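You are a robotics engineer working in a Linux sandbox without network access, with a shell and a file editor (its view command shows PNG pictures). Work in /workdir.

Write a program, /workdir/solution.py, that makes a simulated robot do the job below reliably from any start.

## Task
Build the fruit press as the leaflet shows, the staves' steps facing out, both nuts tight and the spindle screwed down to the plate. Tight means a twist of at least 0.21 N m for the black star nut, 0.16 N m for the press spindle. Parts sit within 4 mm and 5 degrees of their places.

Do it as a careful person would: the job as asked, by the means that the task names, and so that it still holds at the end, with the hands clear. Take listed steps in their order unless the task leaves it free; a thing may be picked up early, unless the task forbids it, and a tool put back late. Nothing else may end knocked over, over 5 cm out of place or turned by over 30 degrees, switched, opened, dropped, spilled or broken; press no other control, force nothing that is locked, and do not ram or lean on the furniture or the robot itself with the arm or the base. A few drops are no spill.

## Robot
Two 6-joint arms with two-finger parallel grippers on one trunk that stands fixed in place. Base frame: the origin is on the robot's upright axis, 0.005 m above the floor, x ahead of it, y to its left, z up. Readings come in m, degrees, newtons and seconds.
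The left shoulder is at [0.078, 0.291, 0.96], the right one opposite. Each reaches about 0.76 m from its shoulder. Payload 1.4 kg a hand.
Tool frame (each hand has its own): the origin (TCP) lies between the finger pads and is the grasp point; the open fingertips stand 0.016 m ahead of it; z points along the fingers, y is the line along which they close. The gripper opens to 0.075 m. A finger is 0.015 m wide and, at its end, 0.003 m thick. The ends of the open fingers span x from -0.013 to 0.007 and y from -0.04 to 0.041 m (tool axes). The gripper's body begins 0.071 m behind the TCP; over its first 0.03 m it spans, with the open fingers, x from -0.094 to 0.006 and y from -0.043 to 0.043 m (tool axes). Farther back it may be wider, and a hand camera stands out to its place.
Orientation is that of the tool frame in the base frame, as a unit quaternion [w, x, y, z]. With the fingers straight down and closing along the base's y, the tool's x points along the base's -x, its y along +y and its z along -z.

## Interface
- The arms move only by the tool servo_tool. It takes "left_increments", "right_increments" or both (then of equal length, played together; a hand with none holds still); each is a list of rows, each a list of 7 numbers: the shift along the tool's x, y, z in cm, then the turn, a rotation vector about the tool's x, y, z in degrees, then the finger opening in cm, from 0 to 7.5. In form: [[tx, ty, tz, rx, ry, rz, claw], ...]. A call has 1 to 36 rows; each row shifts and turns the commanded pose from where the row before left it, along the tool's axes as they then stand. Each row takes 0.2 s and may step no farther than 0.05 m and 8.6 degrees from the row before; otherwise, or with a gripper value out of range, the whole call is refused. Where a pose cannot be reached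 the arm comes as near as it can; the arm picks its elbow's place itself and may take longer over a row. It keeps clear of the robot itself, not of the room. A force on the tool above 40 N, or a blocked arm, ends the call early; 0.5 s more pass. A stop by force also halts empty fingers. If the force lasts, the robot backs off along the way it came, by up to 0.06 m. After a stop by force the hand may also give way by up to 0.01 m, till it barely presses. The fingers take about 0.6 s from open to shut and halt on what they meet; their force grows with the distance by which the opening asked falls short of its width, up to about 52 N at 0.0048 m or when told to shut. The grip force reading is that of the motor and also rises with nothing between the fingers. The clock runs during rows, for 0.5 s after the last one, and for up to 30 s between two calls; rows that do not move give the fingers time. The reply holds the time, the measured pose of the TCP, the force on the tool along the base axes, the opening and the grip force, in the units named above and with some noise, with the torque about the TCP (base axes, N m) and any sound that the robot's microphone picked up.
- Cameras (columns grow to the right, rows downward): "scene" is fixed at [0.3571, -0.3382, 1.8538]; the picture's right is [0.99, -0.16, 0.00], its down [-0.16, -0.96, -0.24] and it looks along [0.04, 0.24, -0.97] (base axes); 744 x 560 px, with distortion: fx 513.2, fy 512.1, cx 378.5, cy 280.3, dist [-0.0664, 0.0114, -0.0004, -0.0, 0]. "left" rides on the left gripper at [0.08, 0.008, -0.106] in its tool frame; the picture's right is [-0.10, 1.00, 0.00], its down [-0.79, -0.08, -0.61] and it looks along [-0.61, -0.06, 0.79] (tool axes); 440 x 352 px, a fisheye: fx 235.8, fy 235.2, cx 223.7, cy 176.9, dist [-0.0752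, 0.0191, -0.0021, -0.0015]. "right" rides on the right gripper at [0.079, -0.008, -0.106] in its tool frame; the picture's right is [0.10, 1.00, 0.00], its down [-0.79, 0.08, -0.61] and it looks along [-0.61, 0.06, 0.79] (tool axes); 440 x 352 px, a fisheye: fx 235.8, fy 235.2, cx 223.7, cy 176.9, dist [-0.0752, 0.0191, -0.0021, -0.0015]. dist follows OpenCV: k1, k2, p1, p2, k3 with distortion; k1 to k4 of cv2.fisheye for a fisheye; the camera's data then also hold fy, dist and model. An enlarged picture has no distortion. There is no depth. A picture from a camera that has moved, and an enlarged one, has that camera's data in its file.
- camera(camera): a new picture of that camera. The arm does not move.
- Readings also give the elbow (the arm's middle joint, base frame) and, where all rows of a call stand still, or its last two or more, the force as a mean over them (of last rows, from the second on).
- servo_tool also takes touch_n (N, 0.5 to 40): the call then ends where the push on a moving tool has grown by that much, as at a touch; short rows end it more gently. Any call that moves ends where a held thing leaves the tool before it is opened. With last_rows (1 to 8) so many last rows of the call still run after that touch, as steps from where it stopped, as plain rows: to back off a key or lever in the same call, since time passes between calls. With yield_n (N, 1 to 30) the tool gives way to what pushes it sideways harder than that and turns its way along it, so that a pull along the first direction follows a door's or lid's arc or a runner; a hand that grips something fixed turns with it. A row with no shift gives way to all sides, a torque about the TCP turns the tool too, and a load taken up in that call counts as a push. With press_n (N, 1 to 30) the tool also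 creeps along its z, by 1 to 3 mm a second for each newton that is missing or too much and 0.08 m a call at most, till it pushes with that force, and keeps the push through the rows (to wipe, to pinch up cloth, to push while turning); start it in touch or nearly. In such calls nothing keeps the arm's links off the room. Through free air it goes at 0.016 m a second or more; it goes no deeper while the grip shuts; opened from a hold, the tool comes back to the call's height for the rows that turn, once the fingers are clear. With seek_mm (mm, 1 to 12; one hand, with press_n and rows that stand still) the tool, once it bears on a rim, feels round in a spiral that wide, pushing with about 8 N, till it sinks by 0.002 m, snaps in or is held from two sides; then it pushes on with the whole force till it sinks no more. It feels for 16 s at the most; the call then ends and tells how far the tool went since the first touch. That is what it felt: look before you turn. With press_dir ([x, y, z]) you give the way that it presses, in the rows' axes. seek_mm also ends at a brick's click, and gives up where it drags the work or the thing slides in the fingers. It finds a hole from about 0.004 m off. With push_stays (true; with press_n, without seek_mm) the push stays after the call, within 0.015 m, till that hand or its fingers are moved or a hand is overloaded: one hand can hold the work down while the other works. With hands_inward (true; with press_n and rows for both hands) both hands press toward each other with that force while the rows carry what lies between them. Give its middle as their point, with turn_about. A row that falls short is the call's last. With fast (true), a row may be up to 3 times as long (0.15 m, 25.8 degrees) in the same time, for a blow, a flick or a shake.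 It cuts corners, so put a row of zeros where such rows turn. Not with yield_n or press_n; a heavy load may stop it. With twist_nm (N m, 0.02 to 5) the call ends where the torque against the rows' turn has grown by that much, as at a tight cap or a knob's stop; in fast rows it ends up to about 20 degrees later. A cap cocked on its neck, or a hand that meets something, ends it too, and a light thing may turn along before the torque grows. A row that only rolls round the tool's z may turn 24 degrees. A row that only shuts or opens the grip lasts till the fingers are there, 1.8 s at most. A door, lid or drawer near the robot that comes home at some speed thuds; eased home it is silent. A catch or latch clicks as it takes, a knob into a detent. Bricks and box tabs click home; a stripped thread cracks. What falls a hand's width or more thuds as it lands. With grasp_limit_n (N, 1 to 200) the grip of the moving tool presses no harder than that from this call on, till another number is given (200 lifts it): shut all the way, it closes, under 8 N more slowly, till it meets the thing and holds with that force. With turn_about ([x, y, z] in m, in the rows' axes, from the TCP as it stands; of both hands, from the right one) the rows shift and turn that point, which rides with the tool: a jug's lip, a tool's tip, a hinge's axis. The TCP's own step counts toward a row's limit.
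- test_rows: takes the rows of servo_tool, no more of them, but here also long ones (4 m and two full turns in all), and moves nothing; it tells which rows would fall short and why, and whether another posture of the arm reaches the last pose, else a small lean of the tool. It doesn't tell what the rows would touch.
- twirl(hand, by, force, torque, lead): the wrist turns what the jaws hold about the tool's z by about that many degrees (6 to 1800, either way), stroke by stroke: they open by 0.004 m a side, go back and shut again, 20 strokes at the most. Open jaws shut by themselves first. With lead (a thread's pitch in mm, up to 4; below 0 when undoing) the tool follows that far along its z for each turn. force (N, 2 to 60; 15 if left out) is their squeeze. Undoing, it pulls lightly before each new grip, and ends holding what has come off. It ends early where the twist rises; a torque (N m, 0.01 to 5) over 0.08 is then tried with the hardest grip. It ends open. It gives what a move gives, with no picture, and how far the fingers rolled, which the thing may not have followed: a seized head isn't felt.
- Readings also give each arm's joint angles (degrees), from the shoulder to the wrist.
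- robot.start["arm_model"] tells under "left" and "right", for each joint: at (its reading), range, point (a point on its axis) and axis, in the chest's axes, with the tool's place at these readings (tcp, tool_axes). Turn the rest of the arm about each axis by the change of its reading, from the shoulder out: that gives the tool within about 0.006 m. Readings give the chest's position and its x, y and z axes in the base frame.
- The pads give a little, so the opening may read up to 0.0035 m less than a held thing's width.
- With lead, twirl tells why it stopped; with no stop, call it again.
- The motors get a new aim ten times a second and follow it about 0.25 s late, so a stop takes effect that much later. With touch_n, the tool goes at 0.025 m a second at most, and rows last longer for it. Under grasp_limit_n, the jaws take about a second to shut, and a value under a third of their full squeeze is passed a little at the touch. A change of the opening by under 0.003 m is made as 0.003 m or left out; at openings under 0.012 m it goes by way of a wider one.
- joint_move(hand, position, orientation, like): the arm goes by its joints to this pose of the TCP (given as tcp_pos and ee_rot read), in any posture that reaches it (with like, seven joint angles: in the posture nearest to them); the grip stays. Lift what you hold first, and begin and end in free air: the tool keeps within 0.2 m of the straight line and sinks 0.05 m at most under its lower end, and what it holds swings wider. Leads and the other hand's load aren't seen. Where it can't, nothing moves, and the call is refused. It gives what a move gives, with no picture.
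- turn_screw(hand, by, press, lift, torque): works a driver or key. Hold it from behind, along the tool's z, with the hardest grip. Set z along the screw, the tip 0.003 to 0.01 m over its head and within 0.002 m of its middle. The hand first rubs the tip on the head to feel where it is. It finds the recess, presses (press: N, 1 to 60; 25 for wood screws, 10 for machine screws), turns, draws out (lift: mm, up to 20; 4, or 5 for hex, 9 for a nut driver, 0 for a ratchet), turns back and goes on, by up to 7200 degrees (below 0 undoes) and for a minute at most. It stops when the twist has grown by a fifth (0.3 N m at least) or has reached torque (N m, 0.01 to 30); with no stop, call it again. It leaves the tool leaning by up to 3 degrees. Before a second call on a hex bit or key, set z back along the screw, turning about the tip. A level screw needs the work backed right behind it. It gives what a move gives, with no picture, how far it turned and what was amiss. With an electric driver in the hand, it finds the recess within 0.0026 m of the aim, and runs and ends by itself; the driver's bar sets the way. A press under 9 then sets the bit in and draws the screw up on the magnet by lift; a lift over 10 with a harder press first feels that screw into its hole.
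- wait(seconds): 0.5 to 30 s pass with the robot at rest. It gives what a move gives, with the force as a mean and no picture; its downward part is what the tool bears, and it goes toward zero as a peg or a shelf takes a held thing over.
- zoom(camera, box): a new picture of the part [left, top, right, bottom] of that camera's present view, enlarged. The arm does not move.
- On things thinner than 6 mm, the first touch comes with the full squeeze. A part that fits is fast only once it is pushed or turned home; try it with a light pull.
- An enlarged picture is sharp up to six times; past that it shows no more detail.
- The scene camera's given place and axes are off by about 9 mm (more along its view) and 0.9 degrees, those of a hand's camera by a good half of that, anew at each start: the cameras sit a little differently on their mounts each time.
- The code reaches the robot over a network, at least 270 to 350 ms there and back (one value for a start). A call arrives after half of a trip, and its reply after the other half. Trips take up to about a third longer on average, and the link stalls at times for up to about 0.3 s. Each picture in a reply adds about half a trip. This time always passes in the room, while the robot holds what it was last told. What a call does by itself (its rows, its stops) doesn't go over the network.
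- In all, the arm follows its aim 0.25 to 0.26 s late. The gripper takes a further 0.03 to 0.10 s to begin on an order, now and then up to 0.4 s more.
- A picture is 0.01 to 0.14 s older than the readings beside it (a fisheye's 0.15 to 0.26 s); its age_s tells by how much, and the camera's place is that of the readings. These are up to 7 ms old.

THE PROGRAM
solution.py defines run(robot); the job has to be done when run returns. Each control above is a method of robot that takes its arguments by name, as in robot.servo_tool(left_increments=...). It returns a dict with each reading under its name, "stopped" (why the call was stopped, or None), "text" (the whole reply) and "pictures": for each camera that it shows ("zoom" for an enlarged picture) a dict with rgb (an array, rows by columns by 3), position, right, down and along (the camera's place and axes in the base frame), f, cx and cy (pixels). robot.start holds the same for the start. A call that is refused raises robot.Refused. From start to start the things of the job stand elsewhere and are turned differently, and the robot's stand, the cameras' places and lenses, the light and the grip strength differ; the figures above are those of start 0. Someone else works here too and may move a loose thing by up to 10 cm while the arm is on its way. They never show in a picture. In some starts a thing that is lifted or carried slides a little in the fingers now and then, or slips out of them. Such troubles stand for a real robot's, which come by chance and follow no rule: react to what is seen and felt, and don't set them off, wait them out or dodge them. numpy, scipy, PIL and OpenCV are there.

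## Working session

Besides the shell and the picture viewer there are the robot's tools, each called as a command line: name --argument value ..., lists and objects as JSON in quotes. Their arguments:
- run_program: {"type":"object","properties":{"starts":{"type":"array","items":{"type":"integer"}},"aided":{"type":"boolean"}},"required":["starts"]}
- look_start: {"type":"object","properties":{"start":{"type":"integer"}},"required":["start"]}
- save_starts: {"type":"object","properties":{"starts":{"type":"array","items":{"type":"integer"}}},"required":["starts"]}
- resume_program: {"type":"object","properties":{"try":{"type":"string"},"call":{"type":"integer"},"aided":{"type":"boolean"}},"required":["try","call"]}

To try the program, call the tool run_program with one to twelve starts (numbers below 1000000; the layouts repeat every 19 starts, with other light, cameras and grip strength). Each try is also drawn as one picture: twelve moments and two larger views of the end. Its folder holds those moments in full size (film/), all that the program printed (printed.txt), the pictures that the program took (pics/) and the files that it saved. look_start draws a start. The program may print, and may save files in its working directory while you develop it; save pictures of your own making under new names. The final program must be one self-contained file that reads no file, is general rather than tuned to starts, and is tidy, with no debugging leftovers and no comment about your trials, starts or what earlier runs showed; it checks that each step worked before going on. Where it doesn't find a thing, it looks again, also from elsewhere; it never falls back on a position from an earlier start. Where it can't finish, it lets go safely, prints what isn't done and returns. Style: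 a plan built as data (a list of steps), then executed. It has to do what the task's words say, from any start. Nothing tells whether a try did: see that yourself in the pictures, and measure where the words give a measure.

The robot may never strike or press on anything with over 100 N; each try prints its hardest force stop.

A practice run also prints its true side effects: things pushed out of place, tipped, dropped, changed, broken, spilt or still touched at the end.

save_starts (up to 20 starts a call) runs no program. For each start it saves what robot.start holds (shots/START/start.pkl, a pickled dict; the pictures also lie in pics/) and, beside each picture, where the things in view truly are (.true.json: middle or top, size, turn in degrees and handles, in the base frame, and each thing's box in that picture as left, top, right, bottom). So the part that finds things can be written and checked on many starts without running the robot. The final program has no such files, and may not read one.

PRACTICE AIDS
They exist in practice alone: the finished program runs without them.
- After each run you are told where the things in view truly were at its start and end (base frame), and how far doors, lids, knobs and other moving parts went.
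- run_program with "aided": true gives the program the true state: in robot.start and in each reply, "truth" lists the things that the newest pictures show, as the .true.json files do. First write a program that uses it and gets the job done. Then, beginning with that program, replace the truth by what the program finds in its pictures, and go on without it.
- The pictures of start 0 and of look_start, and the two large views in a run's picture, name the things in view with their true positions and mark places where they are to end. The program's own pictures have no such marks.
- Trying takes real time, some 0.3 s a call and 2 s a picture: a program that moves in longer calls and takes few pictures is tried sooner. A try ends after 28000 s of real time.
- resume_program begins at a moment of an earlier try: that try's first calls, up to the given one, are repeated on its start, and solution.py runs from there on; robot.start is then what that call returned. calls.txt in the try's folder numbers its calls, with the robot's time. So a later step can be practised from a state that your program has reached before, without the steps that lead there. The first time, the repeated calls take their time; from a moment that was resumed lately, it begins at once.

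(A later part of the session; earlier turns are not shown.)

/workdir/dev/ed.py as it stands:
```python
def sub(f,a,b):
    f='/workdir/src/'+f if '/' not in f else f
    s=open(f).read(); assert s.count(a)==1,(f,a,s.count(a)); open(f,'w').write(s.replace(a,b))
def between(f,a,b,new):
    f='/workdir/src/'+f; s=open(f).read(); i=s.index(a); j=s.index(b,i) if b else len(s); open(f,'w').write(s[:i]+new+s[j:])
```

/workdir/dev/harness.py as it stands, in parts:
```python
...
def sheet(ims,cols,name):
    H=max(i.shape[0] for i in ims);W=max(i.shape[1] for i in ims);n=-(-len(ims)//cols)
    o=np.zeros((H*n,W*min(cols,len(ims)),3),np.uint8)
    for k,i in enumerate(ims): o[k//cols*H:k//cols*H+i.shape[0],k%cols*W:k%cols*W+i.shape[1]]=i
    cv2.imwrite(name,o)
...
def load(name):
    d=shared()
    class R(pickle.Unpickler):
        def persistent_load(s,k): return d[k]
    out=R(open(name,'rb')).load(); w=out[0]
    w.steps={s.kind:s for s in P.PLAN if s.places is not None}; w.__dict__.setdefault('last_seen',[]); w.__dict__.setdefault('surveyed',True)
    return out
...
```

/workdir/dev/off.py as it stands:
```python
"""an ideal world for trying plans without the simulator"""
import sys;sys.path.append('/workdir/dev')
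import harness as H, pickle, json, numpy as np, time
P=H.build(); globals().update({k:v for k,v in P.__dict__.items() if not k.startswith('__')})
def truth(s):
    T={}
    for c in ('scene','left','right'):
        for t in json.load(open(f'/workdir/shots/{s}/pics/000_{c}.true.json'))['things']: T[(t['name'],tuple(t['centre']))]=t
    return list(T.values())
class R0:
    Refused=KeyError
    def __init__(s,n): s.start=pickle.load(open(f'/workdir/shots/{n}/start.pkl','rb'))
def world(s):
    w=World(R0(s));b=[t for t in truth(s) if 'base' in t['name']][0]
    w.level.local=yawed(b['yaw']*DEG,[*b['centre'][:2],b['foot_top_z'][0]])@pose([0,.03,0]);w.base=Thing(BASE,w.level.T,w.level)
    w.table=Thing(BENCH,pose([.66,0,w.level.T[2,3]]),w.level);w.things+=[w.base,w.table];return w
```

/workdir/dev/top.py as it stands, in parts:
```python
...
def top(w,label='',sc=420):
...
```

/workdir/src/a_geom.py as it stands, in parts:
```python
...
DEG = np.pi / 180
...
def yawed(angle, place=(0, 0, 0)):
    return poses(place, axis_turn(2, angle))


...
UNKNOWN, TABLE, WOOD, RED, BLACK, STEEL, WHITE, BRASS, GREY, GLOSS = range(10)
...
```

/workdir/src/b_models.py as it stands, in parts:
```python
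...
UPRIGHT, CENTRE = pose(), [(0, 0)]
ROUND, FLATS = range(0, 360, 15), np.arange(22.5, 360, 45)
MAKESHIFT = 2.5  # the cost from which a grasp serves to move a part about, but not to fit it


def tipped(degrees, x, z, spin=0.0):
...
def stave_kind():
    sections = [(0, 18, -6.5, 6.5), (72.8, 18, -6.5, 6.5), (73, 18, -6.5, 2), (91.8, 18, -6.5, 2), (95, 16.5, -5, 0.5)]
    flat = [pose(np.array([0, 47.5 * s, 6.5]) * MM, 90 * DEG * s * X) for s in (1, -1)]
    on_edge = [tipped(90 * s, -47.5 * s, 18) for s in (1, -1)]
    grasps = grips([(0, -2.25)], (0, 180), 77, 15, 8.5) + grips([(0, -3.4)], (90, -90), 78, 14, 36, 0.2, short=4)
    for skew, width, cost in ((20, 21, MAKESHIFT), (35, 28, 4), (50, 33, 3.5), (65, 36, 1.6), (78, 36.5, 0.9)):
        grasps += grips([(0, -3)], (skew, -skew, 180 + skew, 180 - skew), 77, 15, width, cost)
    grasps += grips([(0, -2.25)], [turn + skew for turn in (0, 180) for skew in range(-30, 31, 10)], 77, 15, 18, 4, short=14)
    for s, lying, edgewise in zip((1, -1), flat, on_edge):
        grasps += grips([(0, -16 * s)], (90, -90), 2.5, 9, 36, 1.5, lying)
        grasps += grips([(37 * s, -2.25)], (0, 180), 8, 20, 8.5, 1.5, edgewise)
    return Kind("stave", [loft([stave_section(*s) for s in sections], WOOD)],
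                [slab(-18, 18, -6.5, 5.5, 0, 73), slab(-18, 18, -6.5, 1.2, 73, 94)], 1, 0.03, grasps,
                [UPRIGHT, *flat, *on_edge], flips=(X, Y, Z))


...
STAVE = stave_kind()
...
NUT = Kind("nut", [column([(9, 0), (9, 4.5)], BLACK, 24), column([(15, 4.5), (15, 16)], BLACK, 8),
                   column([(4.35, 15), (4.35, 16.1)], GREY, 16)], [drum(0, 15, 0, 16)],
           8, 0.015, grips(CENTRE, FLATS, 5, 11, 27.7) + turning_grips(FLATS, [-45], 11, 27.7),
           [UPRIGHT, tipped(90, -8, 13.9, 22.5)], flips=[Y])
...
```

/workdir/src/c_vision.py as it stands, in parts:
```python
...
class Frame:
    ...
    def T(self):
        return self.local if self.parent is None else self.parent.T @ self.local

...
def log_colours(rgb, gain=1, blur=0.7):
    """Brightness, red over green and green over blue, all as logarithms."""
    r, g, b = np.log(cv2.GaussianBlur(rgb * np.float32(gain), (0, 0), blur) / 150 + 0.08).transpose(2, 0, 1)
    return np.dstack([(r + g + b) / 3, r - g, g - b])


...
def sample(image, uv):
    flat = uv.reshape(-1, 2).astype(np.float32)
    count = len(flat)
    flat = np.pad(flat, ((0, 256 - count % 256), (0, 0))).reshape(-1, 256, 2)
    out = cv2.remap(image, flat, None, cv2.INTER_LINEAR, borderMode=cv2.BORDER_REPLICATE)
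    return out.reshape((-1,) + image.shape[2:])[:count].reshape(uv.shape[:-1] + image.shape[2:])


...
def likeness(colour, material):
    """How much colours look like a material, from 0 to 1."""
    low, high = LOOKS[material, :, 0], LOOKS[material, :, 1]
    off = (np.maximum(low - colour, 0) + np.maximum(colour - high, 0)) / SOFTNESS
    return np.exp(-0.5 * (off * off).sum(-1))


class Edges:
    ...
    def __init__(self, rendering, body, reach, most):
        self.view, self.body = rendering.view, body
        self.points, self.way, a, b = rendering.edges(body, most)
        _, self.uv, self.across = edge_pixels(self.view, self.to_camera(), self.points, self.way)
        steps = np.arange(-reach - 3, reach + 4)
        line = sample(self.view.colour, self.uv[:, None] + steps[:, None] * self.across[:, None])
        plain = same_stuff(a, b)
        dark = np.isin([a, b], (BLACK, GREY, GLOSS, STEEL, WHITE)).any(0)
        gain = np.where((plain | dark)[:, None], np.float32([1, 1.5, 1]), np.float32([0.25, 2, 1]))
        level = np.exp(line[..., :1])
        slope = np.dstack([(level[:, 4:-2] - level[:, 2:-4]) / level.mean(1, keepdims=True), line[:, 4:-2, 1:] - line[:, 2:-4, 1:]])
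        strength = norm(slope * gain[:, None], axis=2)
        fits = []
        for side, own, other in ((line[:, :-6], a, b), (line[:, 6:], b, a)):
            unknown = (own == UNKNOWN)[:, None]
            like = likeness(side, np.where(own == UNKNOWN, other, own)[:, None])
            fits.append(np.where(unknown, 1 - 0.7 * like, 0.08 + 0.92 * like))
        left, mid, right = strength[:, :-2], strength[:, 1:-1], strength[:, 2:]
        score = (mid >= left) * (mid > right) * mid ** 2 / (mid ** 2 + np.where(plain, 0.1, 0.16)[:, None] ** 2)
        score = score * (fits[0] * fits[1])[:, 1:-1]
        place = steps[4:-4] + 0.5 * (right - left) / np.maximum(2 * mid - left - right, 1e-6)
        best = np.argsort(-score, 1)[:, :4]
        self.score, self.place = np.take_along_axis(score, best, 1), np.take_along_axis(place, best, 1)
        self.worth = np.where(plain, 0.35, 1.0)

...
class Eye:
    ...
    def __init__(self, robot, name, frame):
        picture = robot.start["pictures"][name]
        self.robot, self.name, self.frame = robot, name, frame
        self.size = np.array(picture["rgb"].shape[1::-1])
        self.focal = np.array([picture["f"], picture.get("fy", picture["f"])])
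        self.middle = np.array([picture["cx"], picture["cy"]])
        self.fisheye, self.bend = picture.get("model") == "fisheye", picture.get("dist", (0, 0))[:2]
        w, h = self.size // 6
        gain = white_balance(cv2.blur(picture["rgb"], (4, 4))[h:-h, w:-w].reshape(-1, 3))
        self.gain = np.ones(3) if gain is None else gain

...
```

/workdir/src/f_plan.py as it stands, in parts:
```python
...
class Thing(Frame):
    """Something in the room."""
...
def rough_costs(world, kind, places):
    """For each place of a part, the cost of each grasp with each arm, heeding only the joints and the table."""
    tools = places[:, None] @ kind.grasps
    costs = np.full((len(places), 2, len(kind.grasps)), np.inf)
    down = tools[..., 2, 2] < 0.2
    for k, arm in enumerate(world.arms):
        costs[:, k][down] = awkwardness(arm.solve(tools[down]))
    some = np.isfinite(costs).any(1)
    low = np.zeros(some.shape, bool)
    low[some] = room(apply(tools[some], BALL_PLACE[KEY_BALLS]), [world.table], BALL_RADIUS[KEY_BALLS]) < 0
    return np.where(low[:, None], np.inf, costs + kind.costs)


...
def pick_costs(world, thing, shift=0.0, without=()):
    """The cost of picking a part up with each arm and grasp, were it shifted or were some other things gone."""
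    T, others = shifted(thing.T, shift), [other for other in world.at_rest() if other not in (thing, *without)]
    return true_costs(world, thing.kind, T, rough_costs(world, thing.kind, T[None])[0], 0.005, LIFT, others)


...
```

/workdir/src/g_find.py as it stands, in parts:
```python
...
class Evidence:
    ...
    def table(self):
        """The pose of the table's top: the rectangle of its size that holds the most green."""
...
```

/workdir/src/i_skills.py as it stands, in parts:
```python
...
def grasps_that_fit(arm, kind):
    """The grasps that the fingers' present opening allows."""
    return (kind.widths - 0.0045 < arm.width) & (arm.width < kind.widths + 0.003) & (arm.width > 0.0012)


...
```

```bash
cd /workdir && for s in 14 1 8 15 3 0; do echo "== $s"; grep "plan stave\|gripped stave\|CHECKPOINT step\|TROUBLE" runs/031_start$s/log.txt | awk '/plan/{p=$(NF-4) " " $(NF-3) " c" $5} /gripped/{printf "%s>%s w%s; ", p,$5,$7; p="re"} /CHECK/{printf "\n%s: ",$4} /TROUBLE/{printf "T "}' | grep ">" | sed 's/right/R/g; s/left/L/g' | cut -c1-260; done
```

```text
== 14
step1: R 53 c0.4>53 w35.0; 
step2: L 14 c0.57>14 w7.4; 
step3: L 33 c0.57>33 w7.4; 
step4: R 69 c1.83>69 w35.0; 
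step5: L 73 c1.67>73 w35.0; 
step6: L 8 c4.76>8 w7.4; R 52 c1.72>52 w35.0; 
step7: L 42 c7.76>42 w35.0; R 376 c4.37>33 w6.1; R 376 c4.83>34 w6.2; R 375 c4.85>33 w7.5; R 23 c7.34>23 w7.4; R 376 c4.36>31 w7.2; R 23 c7.37>23 w7.5; R 376 c4.37>33 w6.7; T 
step7: R 376 c4.84>33 w7.2; R 23 c7.36>23 w7.4; R 376 c4.37>33 w7.4; R 376 c4.82>34 w7.4; R 376 c4.82>34 w7.4; R 376 c4.81>33 w7.4; R 376 c4.8>34 w7.4; R 376 c4.79>35 w7.4; T 
step7: R 376 c4.82>34 w5.6; R 26 c7.36>26 w7.4; R 376 c4.36>33 w7.4; R 376 c4.86>32 w5.8; T 
step7: R 375 c4.9>33 w7.4; R 23 c7.35>23 w7.5; R 376 c4.36>33 w7.0; R 376 c4.86>34 w7.2; R 376 c4.83>32 w7.2; R 376 c4.82>34 w7.4; R 376 c4.82>34 w5.8; R 28 c7.35>28 w7.4; T 
step7: R 376 c4.36>34 w7.2; R 376 c4.83>34 w7.4; R 376 c4.82>34 w7.4; R 376 c4.81>31 w5.8; 
step8: L 25 c3.67>25 w7.4; R 30 c0.66>30 w7.4; 
== 1
step1: R 14 c1.3>14 w7.6; 
step2: R 13 c0.23>13 w7.6; 
step3: R 53 c1.71>53 w35.0; 
step4: L 434 c5.17>434 w35.0; 
step5: L 6 c5.48>6 w7.6; R 54 c2.49>54 w35.0; 
step6: L 24 c4.84>24 w7.3; R 73 c1.85>73 w35.0; 
step7: L 23 c8.12>23 w7.3; R 376 c5.12>29 w6.3; R 376 c5.09>33 w6.6; R 376 c5.03>34 w7.6; R 376 c5.1>31 w7.3; R 376 c5.09>33 w5.0; R 27 c7.5>27 w7.6; R 376 c4.47>376 w33.7; T 
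step7: L 16 c8.21>16 w7.3; R 376 c4.52>31 w7.3; R 25 c7.51>25 w7.3; R 376 c4.53>376 w33.7; T 
step7: R 750 c20.2>750 w34.7; L 738 c10.58>738 w35.0; R 376 c4.58>33 w7.6; R 25 c7.58>25 w7.6; R 376 c4.61>34 w7.6; R 25 c7.59>25 w7.6; R 376 c4.6>33 w7.3; T 
step7: R 376 c5.12>34 w6.9; R 376 c4.54>32 w6.6; R 376 c5.11>34 w5.3; R 376 c5.11>34 w6.3; R 25 c7.54>25 w7.6; R 376 c4.53>376 w33.3; T 
== 8
step1: L 33 c0.0>33 w7.4; 
step2: L 75 c0.54>75 w35.0; 
step3: R 49 c0.4>49 w35.0; 
step4: L 15 c0.0>15 w7.6; 
step5: R 72 c1.41>72 w35.0; 
step6: L 53 c3.66>53 w35.0; R 29 c0.0>29 w7.6; 
step7: L 357 c6.91>34 w6.8; R 10 c0.23>10 w7.4; 
== 15
step1: L 32 c0.0>32 w7.5; 
step2: R 48 c0.4>48 w35.0; 
step3: R 32 c0.0>32 w7.5; 
step4: L 13 c0.0>13 w7.7; 
step5: L 72 c1.48>72 w35.0; 
step6: L 54 c2.43>54 w35.0; 
step7: L 72 c1.69>72 w35.0; 
step8: L 73 c4.97>73 w35.0; L 32 c1.56>32 w7.5; 
== 3
step1: R 31 c0.14>31 w7.4; 
step2: R 29 c0.57>29 w7.2; 
step3: R 28 c0.29>28 w7.4; 
step4: R 12 c0.01>12 w7.2; 
step5: R 9 c0.0>9 w7.2; 
step6: R 71 c1.91>71 w35.0; 
step7: L 2 c4.81>2 w7.4; R 53 c1.78>53 w35.0; 
step8: L 26 c5.04>26 w7.2; R 49 c2.05>49 w35.0; 
== 0
step1: R 32 c0.24>32 w7.6; 
step2: R 51 c0.4>51 w35.2; 
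step3: L 12 c0.0>12 w7.6; 
step4: L 32 c0.0>32 w7.6; 
step5: R 10 c0.2>10 w7.6; 
step6: L 25 c3.21>25 w7.6; R 29 c0.19>29 w7.6; 
step7: L 21 c5.16>21 w7.6; L 52 c2.15>52 w35.2; 
step8: L 21 c5.59>21 w7.6; L 53 c2.59>53 w35.2; 
```

```bash
cd /workdir && ./lg 031_start1 "settle\|ways" "gripped stave 434" "CHECKPOINT" | head -8; ./lg 031_start8 "settle" "CHECKPOINT step8" "XXX" | grep -v "base shift\|Setback\|  drag" | head -50
```

```text
[328 515] gripped stave 434 36.5 35.0 0.00
[331 518] truth stave [-0.1 0.1 -1.7] yaw 0.6 tilt 1.1 1 true z 28 |1x 2 (0.73, 334)
[331 518] in hand [-0.21 -0.04 0.57 -0.52 -1.4 0.03]
[337 544] watch inf [((1.43), (41))] 0.3 0.20
[340 544] seen [4.83 1.66 32.35 0.69 -0.93 -0.32] 0.45 |1x 3 (0.75, 414) (0.73, 538)
[340 544] truth stave [-0. 0.3 -2.2] yaw 0.0 tilt 1.2 1 true z 94
[352 557] seen [-0.18 -0.76 21.03 -0.03 0.31 0.24] 0.35 |1x 3 (0.75, 444) (0.73, 535)
[352 557] truth stave [-0.8 0.5 -2.5] yaw 0.6 tilt 0.3 0 true z 83
[629 1064] CHECKPOINT step8 real 1349 cpu 157 MB 730
[629 1064] drag left True 9.77 3.58 [-122.57 102.85 0. ] -10 78 100 26 -32 [-27.06 96.71 25.45 -20.32 6.13 100.17]
[629 1064] drag left True 9.24 3.96 [-102.85 122.57 0. ] -20 78 75 26 -32 [-23.15 92.86 29.24 -19.6 19.83 78.28]
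[629 1064] drag left True 8.83 4.56 [-80. 138.56 0. ] -20 78 75 26 -32 [-23.51 89.92 35.46 -22.89 19.74 78.26]
[629 1064] drag left True 8.24 3.37 [-138.56 80. 0. ] 20 72 -100 12 32 [-22.15 91.55 29.05 -11.38 -17.68 -107.14]
[629 1064] drag left True 6.87 3.48 [-157.57 27.78 0. ] -10 66 100 8 32 [-24.44 85.85 35.95 -7.78 7.97 102.44]
[629 1064] drag left True 7.42 4.34 [-157.57 -27.78 0. ] -20 72 100 17 32 [-21.38 83.94 48.97 -23.98 20.49 105.84]
[629 1064] drag left True 7.50 3.33 [-150.35 54.72 0. ] -10 78 100 17 -32 [-26.24 92.73 33.65 -24.52 6.73 100.31]
[629 1064] drag left True 8.49 3.33 [-150.35 54.72 0. ] -20 78 100 26 -32 [-24.86 94.8 30.86 -23.38 17.85 102.76]
[629 1064] drag left True 7.83 3.37 [-138.56 80. 0. ] 20 72 -100 17 32 [-21.27 89.92 32.73 -13.53 -16.84 -106.82]
[629 1064] plan plate 0.07 [(0), (10)] left 333 lean 36 2
[629 1064] plan plate 0.07 [(0), (10)] left 333 lean 36 2
[636 1116] truth plate [0.4 -0.3 -1.7] yaw -3.9 tilt 0.0 0 true z 0 |1x 2 (0.84, 285)
[641 1125] gripped plate 333 26.0 24.9 0.00 |1x 1 (0.85, 234)
[644 1128] truth plate [0.4 -0.4 -1.6] yaw -3.8 tilt 0.3 0 true z 34 |1x 2 (0.85, 247)
[644 1128] in hand [-0.36 0.13 0.81 0.03 -0.31 -0.06]
[644 1128] drag left True 9.08 3.96 [-102.85 122.57 0. ] 10 72 -100 26 -32 [-22.53 91.4 30.91 -14.08 -8.44 -103.91]
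[652 1149] ways round [100, 84] |1x 2 (0.85, 370)
[652 1149] truth stave [0.5 -0.6 -1.2] yaw 0.5 tilt 0.0 0 true z 0
[663 1177] ways round [-76, -66] |10x 2 (0.13, 256)
[663 1177] TROUBLE stave 8 in its pocket, step outward the stave is not where it was expected ['run:82', 'insert_stave:291', 'inse
[678 1206] truth plate [0.6 -0.3 -1. ] yaw -3.1 tilt 0.0 0 true z 24 |3x 2 (0.81, 359)
[690 1215] suspect rack 0.30 182.45 [0.05 0.46 0. ] |1x 1 (0.8, 226)
[694 1229] checked rack True False None |1x 2 (0.67, 290)
[713 1254] searched [0.7 0.11 0.77] 2 []
[713 1254] CHECKPOINT search real 1637 cpu 248 MB 738
[713 1254] CHECKPOINT step8 real 1637 cpu 248 MB 738
[713 1254] drag left True 12.27 10.97 [-102.85 -122.57 0. ] 20 60 0 26 0 [-15.62 67.76 53.61 1.56 -20.57 -13.44]
[713 1254] drag left True 12.12 10.97 [-102.85 -122.57 0. ] 0 60 0 17 0 [-10.32 70.46 45.68 4.41 1.1 -0.1 ]
[713 1254] drag left True 11.57 10.97 [-102.85 -122.57 0. ] 20 72 0 12 0 [-16.24 71.39 52.73 -13.77 -23.36 -9.04]
[713 1254] drag left True 11.60 10.97 [-102.85 -122.57 0. ] 0 72 0 12 0 [-9.83 73.71 48.4 -13.56 1.62 -0.24]
[713 1254] drag left True 12.27 10.97 [-102.85 -122.57 0. ] 0 66 75 26 0 [-13.85 61.54 80.77 -27.93 -2.11 73.26]
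[713 1254] drag left True 11.82 10.97 [-102.85 -122.57 0. ] 0 66 0 17 0 [-10.28 65.58 59.25 -10.28 1.17 -0.23]
[713 1254] plan plate 0.0 [(0), (6)] left 333 lean 36 2
[713 1254] plan plate 0.0 [(0), (6)] left 333 lean 36 2
[718 1284] truth plate [0.6 -0.3 -1.2] yaw -2.5 tilt 0.0 0 true z 24 |1x 2 (0.85, 358)
[722 1292] gripped plate 333 26.0 24.9 0.00 |1x 1 (0.84, 235)
[725 1295] truth plate [0.5 -1.1 -0.8] yaw -2.6 tilt 1.2 1 true z 53 |1x 2 (0.84, 336)
[725 1295] in hand [-0.49 0.05 1.45 -0.18 0.11 0.05]
[725 1295] drag left True 11.57 10.97 [-102.85 -122.57 0. ] 0 72 0 12 0 [-10.83 66.86 61.74 -20.54 0.69 -0.58]
[730 1304] ways round [49, 54, 52, 55] |1x 1 (0.8, 154)
[730 1304] TROUBLE stave 8 in its pocket, step outward the stave is the other way round ['run:82', 'insert_stave:291', 'insert:281
[744 1325] truth plate [0.4 -0.4 -0.7] yaw -1.4 tilt 0.0 0 true z 24 |3x 2 (0.85, 335)
[756 1334] CHECKPOINT step8 real 1744 cpu 263 MB 738 |1x 1 (0.81, 223)
[756 1334] drag left True 12.25 10.95 [-102.85 -122.57 0. ] 0 66 -25 26 0 [-7.11 61.92 73.8 -21.09 3.98 -23.92]
[756 1334] drag left True 12.25 10.95 [-102.85 -122.57 0. ] 10 66 0 26 0 [-12.36 66.54 59.06 -10.64 -9.94 -5.29]
[756 1334] drag left True 12.25 10.95 [-102.85 -122.57 0. ] 20 72 -25 26 0 [-12.69 68.58 59.96 -18.65 -20.1 -32.73]
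[756 1334] drag left True 12.17 10.95 [-102.85 -122.57 0. ] -10 72 0 17 0 [-6.89 76.68 42.2 -9.82 13.78 3.89]
[756 1334] drag left True 12.25 10.95 [-102.85 -122.57 0. ] 0 66 75 26 0 [-13.71 61.49 80.89 -28. -2.08 73.28]
[756 1334] drag left True 12.25 10.95 [-102.85 -122.57 0. ] -20 66 25 26 0 [-6.12 66.65 57.85 -7.85 22.93 35.22]
```

```bash
cd /workdir && cat ov.py dev/top.py; ls runs/031_start8/ck | tail -8; cat > dev/t.py <<'E'
from off import *
from top import top
import glob,cv2
ims=[]
for pat in ('0629*step8*','0713*step8*'):
    w,_,_=H.load(glob.glob('/workdir/runs/031_start8/ck/'+pat)[0]); ims.append(top(w,pat,520))
im=cv2.imread(sorted(glob.glob('/workdir/runs/031_start8/o/0663*'))[0]); ims.append(cv2.resize(im,None,fx=.6,fy=.6))
H.sheet(ims,3,'/workdir/v/a.png')
E
cd dev; python t.py
```

```text
"""stack overlay sheets: ov.py RUN name-prefix..."""
import sys,glob,cv2,numpy as np
ims=[]
for a in sys.argv[2:]:
    im=cv2.imread(sorted(glob.glob(f'/workdir/runs/{sys.argv[1]}/o/{a}*'))[0]); w=im.shape[1]; n=max(1,int(np.ceil(w/420-.01)))
    for r in range(int(np.ceil(im.shape[0]/420))):
        hh=im.shape[0]//int(np.ceil(im.shape[0]/420))
        ims+=[i for i in (im[r*hh:(r+1)*hh,k*(w//n):(k+1)*(w//n)] for k in range(n)) if i.mean()>3]
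cols=min(3,len(ims)); H=max(i.shape[0] for i in ims); o=np.zeros((H*-(-len(ims)//cols),420*cols,3),np.uint8)
for k,i in enumerate(ims): o[k//cols*H:k//cols*H+i.shape[0],k%cols*420:k%cols*420+i.shape[1]]=i
cv2.imwrite('/workdir/v/a.png',o)
from off import *
import cv2
COL={UNKNOWN:(200,200,200),TABLE:(190,220,190),WOOD:(60,130,190),RED:(40,40,200),BLACK:(0,0,0),STEEL:(160,130,130),WHITE:(255,255,255),BRASS:(0,200,220),GREY:(110,100,100)}
def top(w,label='',sc=420):
    im=np.full((int(1.3*sc),int(1.0*sc),3),235,np.uint8); px=lambda p:np.round(np.c_[p[:,0]*sc,(0.6-p[:,1])*sc]*16).astype(np.int32)
    tri=[]
    for t in w.things:
        p=apply(t.T,t.mesh.points)
        tri+=[(p[f,2].mean()-(t.kind is TRUNK)*.17*1-(t.kind is BENCH),p[f],m) for f,m in zip(t.mesh.faces,t.mesh.material)]
    for z,p,m in sorted(tri,key=lambda a:a[0]): cv2.fillConvexPoly(im,px(p),COL[m],cv2.LINE_AA,4)
    for a in w.arms:
        for r in (.01,.66,.75): cv2.circle(im,tuple(int(v) for v in px(a.root.T[None,:3,3])[0]),int(r*sc*16),(255,120,0),1,cv2.LINE_AA,4)
    cv2.putText(im,str(label),(5,20),0,.7,(0,0,255),2); return im
if __name__=='__main__':
    H.sheet([top(H.load(f'/workdir/dev/sv/w{s}.pkl')[0],s) for s in sys.argv[1:]],4,'/workdir/v/a.png')
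0451_769.2_step6.pkl
0538_915.6_step7.pkl
0629_1063.8_step8.pkl
0713_1253.5_search.pkl
0713_1253.5_step8.pkl
0756_1334.0_step8.pkl
0801_1414.2_step8.pkl
0861_1592.7_step8.pklTraceback (most recent call last):
  File "/workdir/dev/t.py", line 7, in <module>
    im=cv2.imread(sorted(glob.glob('/workdir/runs/031_start8/o/0663*'))[0]); ims.append(cv2.resize(im,None,fx=.6,fy=.6))
                  ~~~~~~~~~~~~~~~~~~~~~~~~~~~~~~~~~~~~~~~~~~~~~~~~~~~~~^^^
IndexError: list index out of range
```

View /workdir/v/a.png

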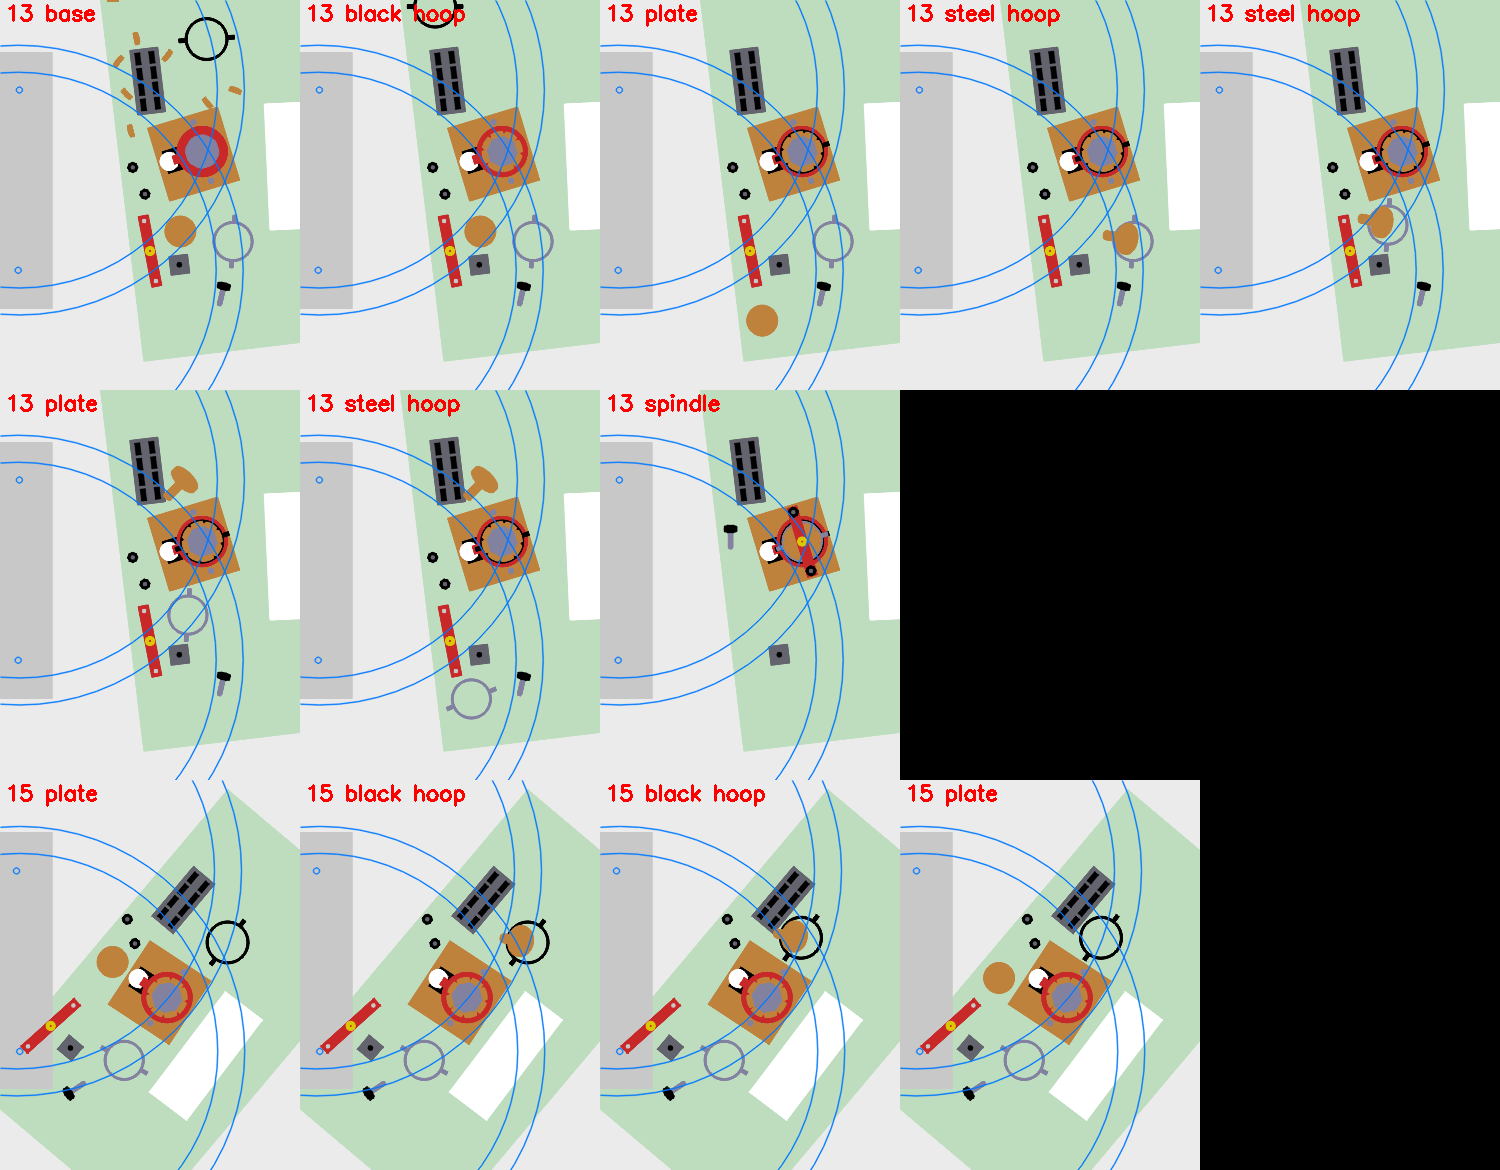

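```bash
cd /workdir && ls runs/031_start8/o | awk '$0>"0650" && $0<"0680"' | tr '\n' ' '; ls runs/031_start8/pics | grep png | awk '$0>"650" && $0<"668"' | tr '\n' ' '; cat > dev/t.py <<'E'
from off import *
from top import top
import glob,cv2
ims=[]
for pat in ('0629*step8*','0713*step8*'):
    w,_,_=H.load(glob.glob('/workdir/runs/031_start8/ck/'+pat)[0]); ims.append(top(w,pat,420))
H.sheet(ims,3,'/workdir/v/a.png')
E
cd dev; python t.py; grep -n DEBUG_FIT ../src/*.py;  grep "^65[3-9] \|^66[01] " ../runs/031_start8/raw.txt | python -c "
import sys,re
for l in sys.stdin:
    i=l.index('}'); t=l[i:].split('\\\\n'); print(l[:15],l.count('],'),[x[5:] for x in t if 'left_tcp' in x or 'left_cont' in x or 'sound' in x])"
```

```text
0650_106.jpg 0661_107.jpg 0661_108.jpg 0661_109.jpg 0661_110.jpg 0661_111.jpg 0661_112.jpg 0661_113.jpg 0661_114.jpg 0661_115.jpg 0661_116.jpg 0666_117.jpg 0670_118.jpg 0678_119.jpg 650_zoom.png 651_zoom.png 652_zoom.png 654_zoom.png 655_zoom.png 656_zoom.png 661_zoom.png 662_zoom.png 663_zoom.png 666_zoom.png 667_zoom.png ../src/c_vision.py:347:    DEBUG_FIT(views, found)  # DEV
653 servo_tool  6 ['tcp_pos: [0.7523, -0.0055, 0.8288]', 'contact_force: [1.2, -0.1, -0.5]']
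654 servo_tool  6 ['tcp_pos: [0.7532, -0.0057, 0.8323]', 'contact_force: [0.7, -0.7, -1.3]']
655 servo_tool  10 ['tcp_pos: [0.7533, -0.0066, 0.8077]', 'contact_force: [4.5, -1.6, -3.1]']
656 servo_tool  37 ['tcp_pos: [0.6861, 0.0768, 0.8025]', 'contact_force: [8.5, -3.9, -7.1]']
657 servo_tool  25 ['tcp_pos: [0.6465, 0.1244, 0.7999]', 'contact_force: [1.1, -1.0, -1.7]']
658 servo_tool  8 ['tcp_pos: [0.65, 0.1181, 0.8011]', 'contact_force: [2.2, 0.2, -2.5]']
659 servo_tool  11 ['tcp_pos: [0.6507, 0.1204, 0.8375]', 'contact_force: [1.9, -0.6, -1.2]']
660 zoom {'came 0 []
661 zoom {'came 0 []
```

View /workdir/v/a.png

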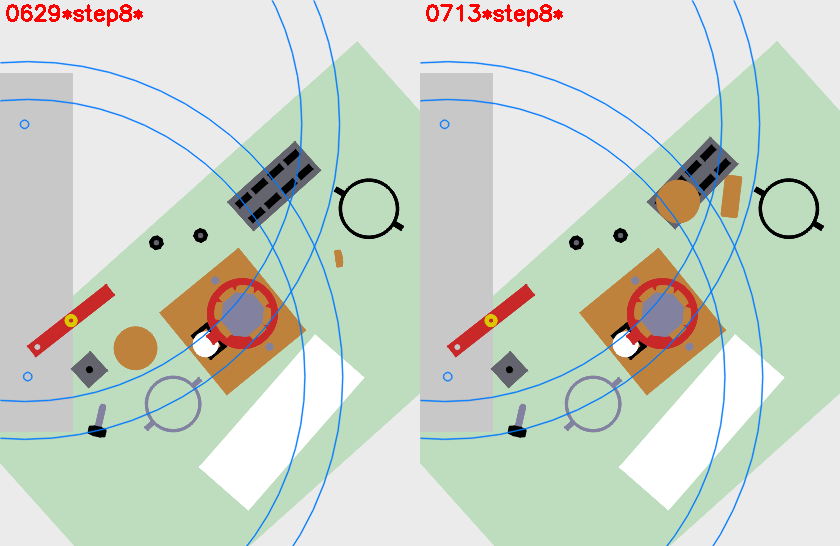

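```bash
cd /workdir && grep -c "!!.*left the tool" runs/*/log.txt | grep -v ":0"; grep "gripped.*hoop" runs/0[23]*/log.txt | awk '{print $1,$4,$6,$7,$8}' | sed 's/runs.//; s/.log.txt//' | tr '\n' ';'; echo; python - <<'E'
import re,glob,numpy as np
for f in sorted(glob.glob('/workdir/runs/031*/log.txt')):
    last=None
    for l in open(f):
        if 'gripped' in l: last=l.split('gripped')[1].strip()
        if 'in hand' in l:
            v=np.array(re.findall(r'-?\d+\.\d*',l.split('in hand')[1]),float)
            if (np.abs(v[:3]).max()>2.2 or np.abs(v[3:]).max()>2.5) and abs(v[3])<20: print(f[14:25],l.split(']')[0],last,v)
E
```

```text
runs/022_start3/log.txt:1
runs/027_start0/log.txt:1
runs/031_start0/log.txt:2
runs/031_start1/log.txt:3
022_start0:[488 black 3.0 3.2 ;022_start0:[517 black 9.2 9.6 ;022_start0:[577 steel 2.6 3.2 ;022_start0:[603 steel 8.6 9.6 ;022_start14:[613 black 3.0 3.4 ;022_start14:[640 black 9.2 9.6 ;022_start14:[703 steel 2.6 2.9 ;022_start14:[731 steel 8.6 9.6 ;022_start3:[552 black 3.0 3.4 ;022_start3:[580 black 9.2 9.6 ;022_start9:[535 black 3.0 3.5 ;022_start9:[561 black 9.2 9.7 ;022_start9:[624 steel 8.6 9.7 ;031_start0:[707 black 233 3.0 3.2;031_start0:[735 black 30 9.2 9.6;031_start0:[776 black 12 9.2 9.6;031_start0:[851 steel 238 2.6 3.6;031_start0:[878 steel 31 8.6 9.6;031_start0:[916 steel 31 8.6 9.6;031_start14:[1699 black 239 3.0 3.4;031_start14:[1726 black 32 9.2 9.6;031_start14:[1836 steel 238 2.6 3.5;031_start14:[1862 steel 29 8.6 9.6;031_start15:[799 black 144 3.0 3.5;031_start15:[826 black 10 9.2 9.7;031_start15:[893 steel 27 8.6 9.5;031_start3:[743 black 66 3.0 3.4;031_start3:[771 black 11 9.2 9.6;031_start3:[849 steel 29 8.6 9.6;
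031_start0/ [1042 1576 crossbar 430 26.0 23.6 0.002 [ 1.14 -0.03 -1.06  2.63  0.93  2.28]
031_start14 [367 596 stave 69 36.0 35.0 0.004 [ 1.72  0.1   2.84 -1.13 -0.58  1.19]
031_start14 [1990 3218 crossbar 583 26.0 23.7 0.002 [ 2.04 -0.16 -1.05 -3.06  0.02 -1.55]
031_start15 [211 514 cup 46 56.0 55.2 0.001 [-2.39 -0.03  0.96 -0.01  0.54  0.  ]
031_start15 [653 1128 stave 73 36.0 35.0 0.001 [ 2.48  0.07  1.22  0.05 -2.02  0.38]
031_start3/ [396 597 stave 12 8.5 7.2 0.001 [ 2.84  0.11  2.02 -0.38 -0.21 -0.35]
031_start3/ [976 1401 crossbar 562 26.0 23.5 0.002 [ 1.82  0.2  -0.39  2.85  0.43  4.56]
```

```bash
cd /workdir && free -m | head -2; cat src/g_find.py; sed -n 1,125p src/c_vision.py
```

```text
               total        used        free      shared  buff/cache   available
Mem:            3984         374        3298          13         564        3609


# ---------------------------------------------------------------- finding things by their colours

CELL, CORNER, CELLS, BORDER = 0.004, np.array([0.0, -0.9]), (300, 450), 80


def tumbled(kind):
    """Sets of poses, one for each height, in which a dropped part may lie on other things."""
    rests = [rest for rest in kind.rests if rest[2, 0] <= 0 <= rest[2, 1]]
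    slopes = [0 * X] + [slope * DEG * axis for slope in (-30, -14, 14, 30) for axis in (X, Y)]
    leaning = [pose(turn=slope) @ rest for rest in rests for slope in slopes]
    return [[shifted(T, (height * MM - apply(T, kind.skin)[:, 2].min()) * Z) for T in leaning] for height in (0, 14, 27, 56, 78, 120, 157)]


class Evidence:
    """What the colours in some views say of each place over the table, leaving out what known things explain."""

    def __init__(self, views, height):
        self.views, self.height, self.levels, self.looks = views, height, {}, []
        for view in views:
            looks = [likeness(view.colour, material) for material in range(len(LOOKS))]
            grey = np.clip(view.colour[..., 0] * 70 + 180, 0, 255).astype(np.uint8)
            ground = cv2.medianBlur(grey, 2 * int(0.012 * view.f / norm(view.camera.T[:3, 3] - view.on_level(view.size / 2, height))) + 3)
            looks[STEEL] = np.minimum(cv2.blur(cv2.absdiff(grey, ground), (3, 3)) / np.float32(10), 1) * (1 - np.maximum(looks[WOOD], looks[RED]))
            looks[BLACK] = looks[GREY] = np.maximum(looks[BLACK], looks[GREY])
            self.looks.append(looks)
        self.open = [np.ones(view.size[::-1], np.float32) for view in views]
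        for view in views:
            self.explain(view.blockers, [view])

    def explain(self, bodies, views):
        self.levels = {}
        for view, looks, unexplained in zip(self.views, self.looks, self.open):
            for body in (body for body in bodies if view in views and view.shows(body)):
                local = apply(inv(view.camera.T) @ body.T, body.mesh.points)
                corners = np.clip(view.pixels(local), -2e4, 2e4).astype(np.int32)[body.mesh.faces]
                ahead = local[body.mesh.faces, 2].min(1) > 0.005
                brush = np.ones((2 * int(0.002 * view.f / max(local[:, 2].mean(), 0.15)) + 3,) * 2, np.uint8)
                for material in np.unique(body.mesh.material):
                    mask = np.zeros(unexplained.shape, np.uint8)
                    for triangle in corners[ahead & (body.mesh.material == material)]:
                        cv2.fillConvexPoly(mask, triangle, 1)
                    fits = 1 if material in (STEEL, WHITE) else cv2.dilate(looks[material], brush)
                    unexplained *= 1 - cv2.dilate(mask, brush) * fits

    def level(self, material, z):
        """For each cell, from -1 to 1, how much the place at height `z` over the table looks like a material."""
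        key = material, round(z / 0.006)
        if key not in self.levels:
            total = np.zeros((*CELLS, 2), np.float32)
            cells = np.array([[0, CELL, CORNER[0]], [CELL, 0, CORNER[1]], [0, 0, self.height + key[1] * 0.006], [0, 0, 1]])
            for view, looks, unexplained in zip(self.views, self.looks, self.open):
                lens = np.array([[view.f, 0, view.middle[0], 0], [0, view.f, view.middle[1], 0], [0, 0, 1, 0]])
                total += cv2.warpPerspective(cv2.merge([(2 * looks[material] - 1) * unexplained, unexplained]),
                                             lens @ inv(view.camera.T) @ cells, CELLS[::-1], flags=cv2.WARP_INVERSE_MAP | cv2.INTER_LINEAR)
            self.levels[key] = np.pad(total[..., 0] / (total[..., 1] + 0.7), BORDER)
        return self.levels[key]

    def votes(self, kind, T):
        """The places that should, and those just beside them that should not, look like a thing in a pose."""
        points, normals, materials = kind.samples
        own = apply(T, points)
        beside = own + 0.011 * unit((normals @ T[:3, :3].T + 0.1 * (own - own.mean(0))) * (1, 1, 0))
        outside = kind.distance(apply(inv(T), beside)) > 0.006
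        for places, wanted, weight in ((own, materials, 1.0), (beside[outside], materials[outside], -0.4)):
            for place, material in zip(places, wanted):
                yield *np.round(place[:2] / CELL).astype(int) + BORDER, self.level(material, place[2]), weight / len(places)

    def score(self, kind, T):
        return float(sum(level[i, j] * weight for i, j, level, weight in self.votes(kind, shifted(T, -np.r_[CORNER, self.height]))))

    def candidates(self, kind, rests, count, table, yaws=None):
        """The likeliest poses of a kind of thing on the table, each with its score."""
        step = min(0.012 / kind.mesh.radius, 20 * DEG)
        options = [T for rest in rests for T in (kind.yaws(rest, step) if yaws is None else yawed(yaws) @ rest)]
        best, choice = np.full(CELLS, -np.inf, np.float32), np.zeros(CELLS, int)
        for number, T in enumerate(options):
            score = np.zeros(CELLS, np.float32)
            for i, j, level, weight in self.votes(kind, T):
                cv2.scaleAdd(level[i:i + CELLS[0], j:j + CELLS[1]], weight, score, score)
            choice[score > best] = number
            best = np.maximum(best, score)
        peaks = np.argwhere((best == ndimage.maximum_filter(best, 7)) & (best != 0))
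        places = np.c_[CORNER + CELL * peaks, np.full(len(peaks), self.height)]
        order = np.argsort(-best[tuple(peaks.T)])
        order = order[(np.abs(apply(inv(table), places[order])[:, :2]) < (0.38, 0.66)).all(1)]
        return [(best[tuple(peaks[k])], shifted(options[choice[tuple(peaks[k])]], places[k])) for k in order[:count]]

    def table(self):
        """The pose of the table's top: the rectangle of its size that holds the most green."""
        green = cv2.resize(np.maximum(self.level(TABLE, 0), -0.05), None, fx=0.5, fy=0.5, interpolation=cv2.INTER_AREA)
        size = tuple(int(side / (2 * CELL)) for side in np.ptp(BENCH.mesh.points, axis=0)[1::-1])
        options = []
        for yaw in range(-70, 71):
            M = cv2.getRotationMatrix2D((green.shape[1] / 2, green.shape[0] / 2), -yaw, 1)
            sums = cv2.blur(cv2.warpAffine(green, M, green.shape[::-1]), size, borderType=cv2.BORDER_CONSTANT)
            _, score, _, place = cv2.minMaxLoc(sums)
            cell = (cv2.invertAffineTransform(M) @ (*place, 1))[::-1] * 2 - BORDER
            options.append((score, yaw, (*(CORNER + CELL * cell), self.height)))
        _, yaw, place = max(options)
        return yawed(yaw * DEG, place)


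# ---------------------------------------------------------------- pictures and edge fitting

class Frame:
    """A pose that hangs on a parent frame (None: the robot's base frame); it may carry a mesh."""

    def __init__(self, local, parent=None, mesh=None):
        self.local, self.parent, self.mesh = local, parent, mesh

    @property
    def T(self):
        return self.local if self.parent is None else self.parent.T @ self.local

    def put(self, T, parent=None):
        self.parent, self.local = parent, T if parent is None else inv(parent.T) @ T

    def chain(self):
        return [self] + (self.parent.chain() if self.parent else [])


class Belief:
    """The joint covariance of the errors of some frames (shifts along and turns about their own axes)."""

    def __init__(self):
        self.slots, self.P = {}, np.zeros((0, 0))

    def loosen(self, frame, mm, degrees, axes=None, keep=1.0):
        """Add doubt about a frame, given in its own axes or in those of the pose `axes`."""
        if frame not in self.slots:
            self.slots[frame] = slice(len(self.P), len(self.P) + 6)
            self.P = np.pad(self.P, (0, 6))
        slot = self.slots[frame]
        self.P[slot] *= keep
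        self.P[:, slot] *= keep
        spread = np.r_[np.ones(3) * mm * MM, np.ones(3) * degrees * DEG]
        A = (np.eye(6) if axes is None else adjoint(inv(frame.T) @ axes)) * spread
        self.P[slot, slot] += A @ A.T
        return self

    def reset(self, frame, mm, degrees, axes=None):
        return self.loosen(frame, mm, degrees, axes, keep=0.0)

    def link(self, frame, other):
        """How the errors move `frame` against `other`, in the axes of `frame`."""
        A, back = np.zeros((6, len(self.P))), inv(frame.T)
        mine, theirs = set(frame.chain()), set(other.chain())
        for part in (mine ^ theirs) & self.slots.keys():
            A[:, self.slots[part]] = adjoint(back @ part.T) * (1 if part in mine else -1)
        return A

    def doubt(self, frame, other, point=(0, 0, 0)):
        """The deviation (m) of a point of `frame` against `other`."""
        A = (adjoint(inv(pose(point))) @ self.link(frame, other))[:3]
        return np.sqrt(np.trace(A @ self.P @ A.T))

    def move(self, step):
        for frame, slot in self.slots.items():
            if step[slot].any():
                frame.local = frame.local @ pose(step[slot][:3], step[slot][3:])

    def draw(self, rng):
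        spread, axes = np.linalg.eigh(self.P)
        return axes @ (np.sqrt(np.maximum(spread - 1e-12, 0)) * rng.normal(size=len(spread))) * (np.diag(self.P) > 0)

    def save(self):
        return self.P.copy(), [frame.local for frame in self.slots]

    def restore(self, saved):
        self.P = saved[0].copy()
        for frame, local in zip(self.slots, saved[1]):
            frame.local = local


def log_colours(rgb, gain=1, blur=0.7):
    """Brightness, red over green and green over blue, all as logarithms."""
    r, g, b = np.log(cv2.GaussianBlur(rgb * np.float32(gain), (0, 0), blur) / 150 + 0.08).transpose(2, 0, 1)
    return np.dstack([(r + g + b) / 3, r - g, g - b])


def white_balance(pixels):
    """The channel gains that bring the commonest green among the pixels, the table's, to its usual value."""
    pixels = pixels[::len(pixels) // 1500 + 1].astype(np.float32)
    r, g, b = np.log(pixels + 12).T
    green = (2 * g - r - b > 0.14) & (r < g + 0.02) & (r > g - 0.3) & (b < g + 0.02) & (g > 4.2)
    if green.sum() < 20:
        return None
    tone = np.c_[g / 0.3, (r - g) / 0.03, (g - b) / 0.04][green]
    alike = np.abs(tone[:, None] - tone[::5]).max(2) < 1
    return np.float32([133, 152, 130]) / np.median(pixels[green][alike[:, alike.sum(0).argmax()]], 0)


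def sample(image, uv):
    flat = uv.reshape(-1, 2).astype(np.float32)
    count = len(flat)
    flat = np.pad(flat, ((0, 256 - count % 256), (0, 0))).reshape(-1, 256, 2)
    out = cv2.remap(image, flat, None, cv2.INTER_LINEAR, borderMode=cv2.BORDER_REPLICATE)
    return out.reshape((-1,) + image.shape[2:])[:count].reshape(uv.shape[:-1] + image.shape[2:])


class View:
    """An enlarged (undistorted) picture and the frame of the camera that took it."""

    def __init__(self, picture, camera, gain):
        self.camera, self.rgb = camera, picture["rgb"]
        self.f, self.middle = picture["f"], np.array([picture["cx"], picture["cy"]]) - 0.5
        self.size = np.array(self.rgb.shape[1::-1])
        self.colour, self.blockers = log_colours(self.rgb, gain), []

    def pixels(self, local):
        return self.f * local[..., :2] / np.maximum(local[..., 2:], 1e-3) + self.middle

    def project(self, points):
        return self.pixels(apply(inv(self.camera.T), points))

    def inside(self, uv, border=0):
        return np.all((uv >= border) & (uv <= self.size - 1 - border), -1)

    def rays(self, uv):
        return np.concatenate([(uv - self.middle) / self.f, np.ones(uv.shape[:-1] + (1,))], -1)

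    def disc(self, body):
        """The direction to a body, the angle that it spans from there, and its depth."""
        centre = apply(inv(self.camera.T) @ body.T, body.mesh.centre)
        share = body.mesh.radius / norm(centre)
```

```bash
cd /workdir/dev && python - <<'E'
from ed import *
sub('c_vision.py','''        self.camera, self.rgb = camera, picture["rgb"]
''','''        self.camera, self.blockers = camera, []
        self.rgb = picture["rgb"]  # DEV
''')
sub('c_vision.py','np.array(self.rgb.shape[1::-1])','np.array(picture["rgb"].shape[1::-1])')
sub('c_vision.py','self.colour, self.blockers = log_colours(self.rgb, gain), []','self.colour = log_colours(picture["rgb"], gain)')
sub('c_vision.py','''all as logarithms."""''','''as logarithms counted in shades."""''')
sub('c_vision.py','return np.dstack([(r + g + b) / 3, r - g, g - b])','return (np.dstack([(r + g + b) / 3, r - g, g - b]) / SHADE).astype(np.int16)')
sub('c_vision.py','def log_colours(','SHADE = np.float32(1 / 8192)\n\n\ndef log_colours(')
sub('c_vision.py','line = sample(self.view.colour,','line = SHADE * sample(self.view.colour,')
sub('g_find.py','likeness(view.colour, material)','likeness(SHADE * view.colour, material)')
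sub('g_find.py','np.clip(view.colour[..., 0] * 70','np.clip(SHADE * view.colour[..., 0] * 70')
sub('g_find.py','''            looks[BLACK] = looks[GREY] =''','''            looks = [cv2.convertScaleAbs(look, alpha=255) for look in looks]
            looks[BLACK] = looks[GREY] =''')
sub('g_find.py','np.ones(view.size[::-1], np.float32) for','np.full(view.size[::-1], 255, np.uint8) for')
sub('g_find.py','''fits = 1 if material''','''fits = 255 if material''')
sub('g_find.py','''unexplained *= 1 - cv2.dilate(mask, brush) * fits''','''cv2.multiply(unexplained, 255 - cv2.dilate(mask, brush) * fits, unexplained, 1 / 255)''')
sub('g_find.py','''                total += cv2.warpPerspective(cv2.merge([(2 * looks[material] - 1) * unexplained, unexplained]),
''','''                look, weight = np.float32([looks[material], unexplained]) / 255
                total += cv2.warpPerspective(cv2.merge([(2 * look - 1) * weight, weight]),
''')
sub('f_plan.py','''    tools = places[:, None] @ kind.grasps
    costs = np.full(''','''    if len(places) > 60:
        return np.vstack([rough_costs(world, kind, some) for some in np.array_split(places, 2)])
    tools = places[:, None] @ kind.grasps
    costs = np.full(''')
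sub('b_models.py','(50, 33, 3.5), (65, 36, 1.6), (78, 36.5, 0.9)','(47, 32, 4), (58, 35, 5), (78, 36.5, 0.9)')
sub('b_models.py','''but not to fit it
''','''but not to fit it
PASSING = 3.2  # the cost from which a grasp turns into another one as the fingers shut
''')
sub('i_skills.py','''(arm.width > 0.0012)''','''(arm.width > 0.0012) & (kind.costs < PASSING)''')
E
python t.py; grep -n "def tool_axes" -A6 ../src/a_geom.py; cat > t2.py <<'E'
from off import *
w=world(0); w.things.remove(w.base)
for name,kind,rest in (('flat',STAVE,STAVE.rests[1]),('nut',NUT,UPRIGHT),('stand',STAVE,UPRIGHT)):
    print(name)
    for r in (.45,.55,.6,.63,.66,.69,.72):
        print(r,np.array([pick_costs(w,Thing(kind,yawed(y*DEG,(.06+r,.3,w.table.T[2,3]))@rest,None))[0].min() for y in range(0,91,10)]))
E
python t2.py
```

```text
imports 77 77 41
built 90 91 48
views 179 179 49
29 [(np.int64(440), np.int64(440))] 7.648544 int16
evidence 270 267 51
stock 296 244 52
22.8742892742157 22
plan 296 245 52
1.2627291679382324
drag 296 245 52
0.501725435256958
100:def tool_axes(heading, lean, roll=0.0):
101-    """Fingers down, swung up by `lean` toward `heading`, then rolled about themselves."""
102-    return axis_turn(2, heading) @ axis_turn(1, np.pi - np.asarray(lean)) @ axis_turn(2, roll)
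103-
104-
105-def grid(*values):
106-    return np.stack(np.meshgrid(*values, indexing="ij"), -1).reshape(-1, len(values))Traceback (most recent call last):
  File "/workdir/dev/t2.py", line 2, in <module>
    w=world(0); w.things.remove(w.base)
  File "/workdir/dev/off.py", line 14, in world
    w=World(R0(s));b=[t for t in truth(s) if 'base' in t['name']][0]
TypeError: World.__init__() missing 1 required positional argument: 'plan'
```

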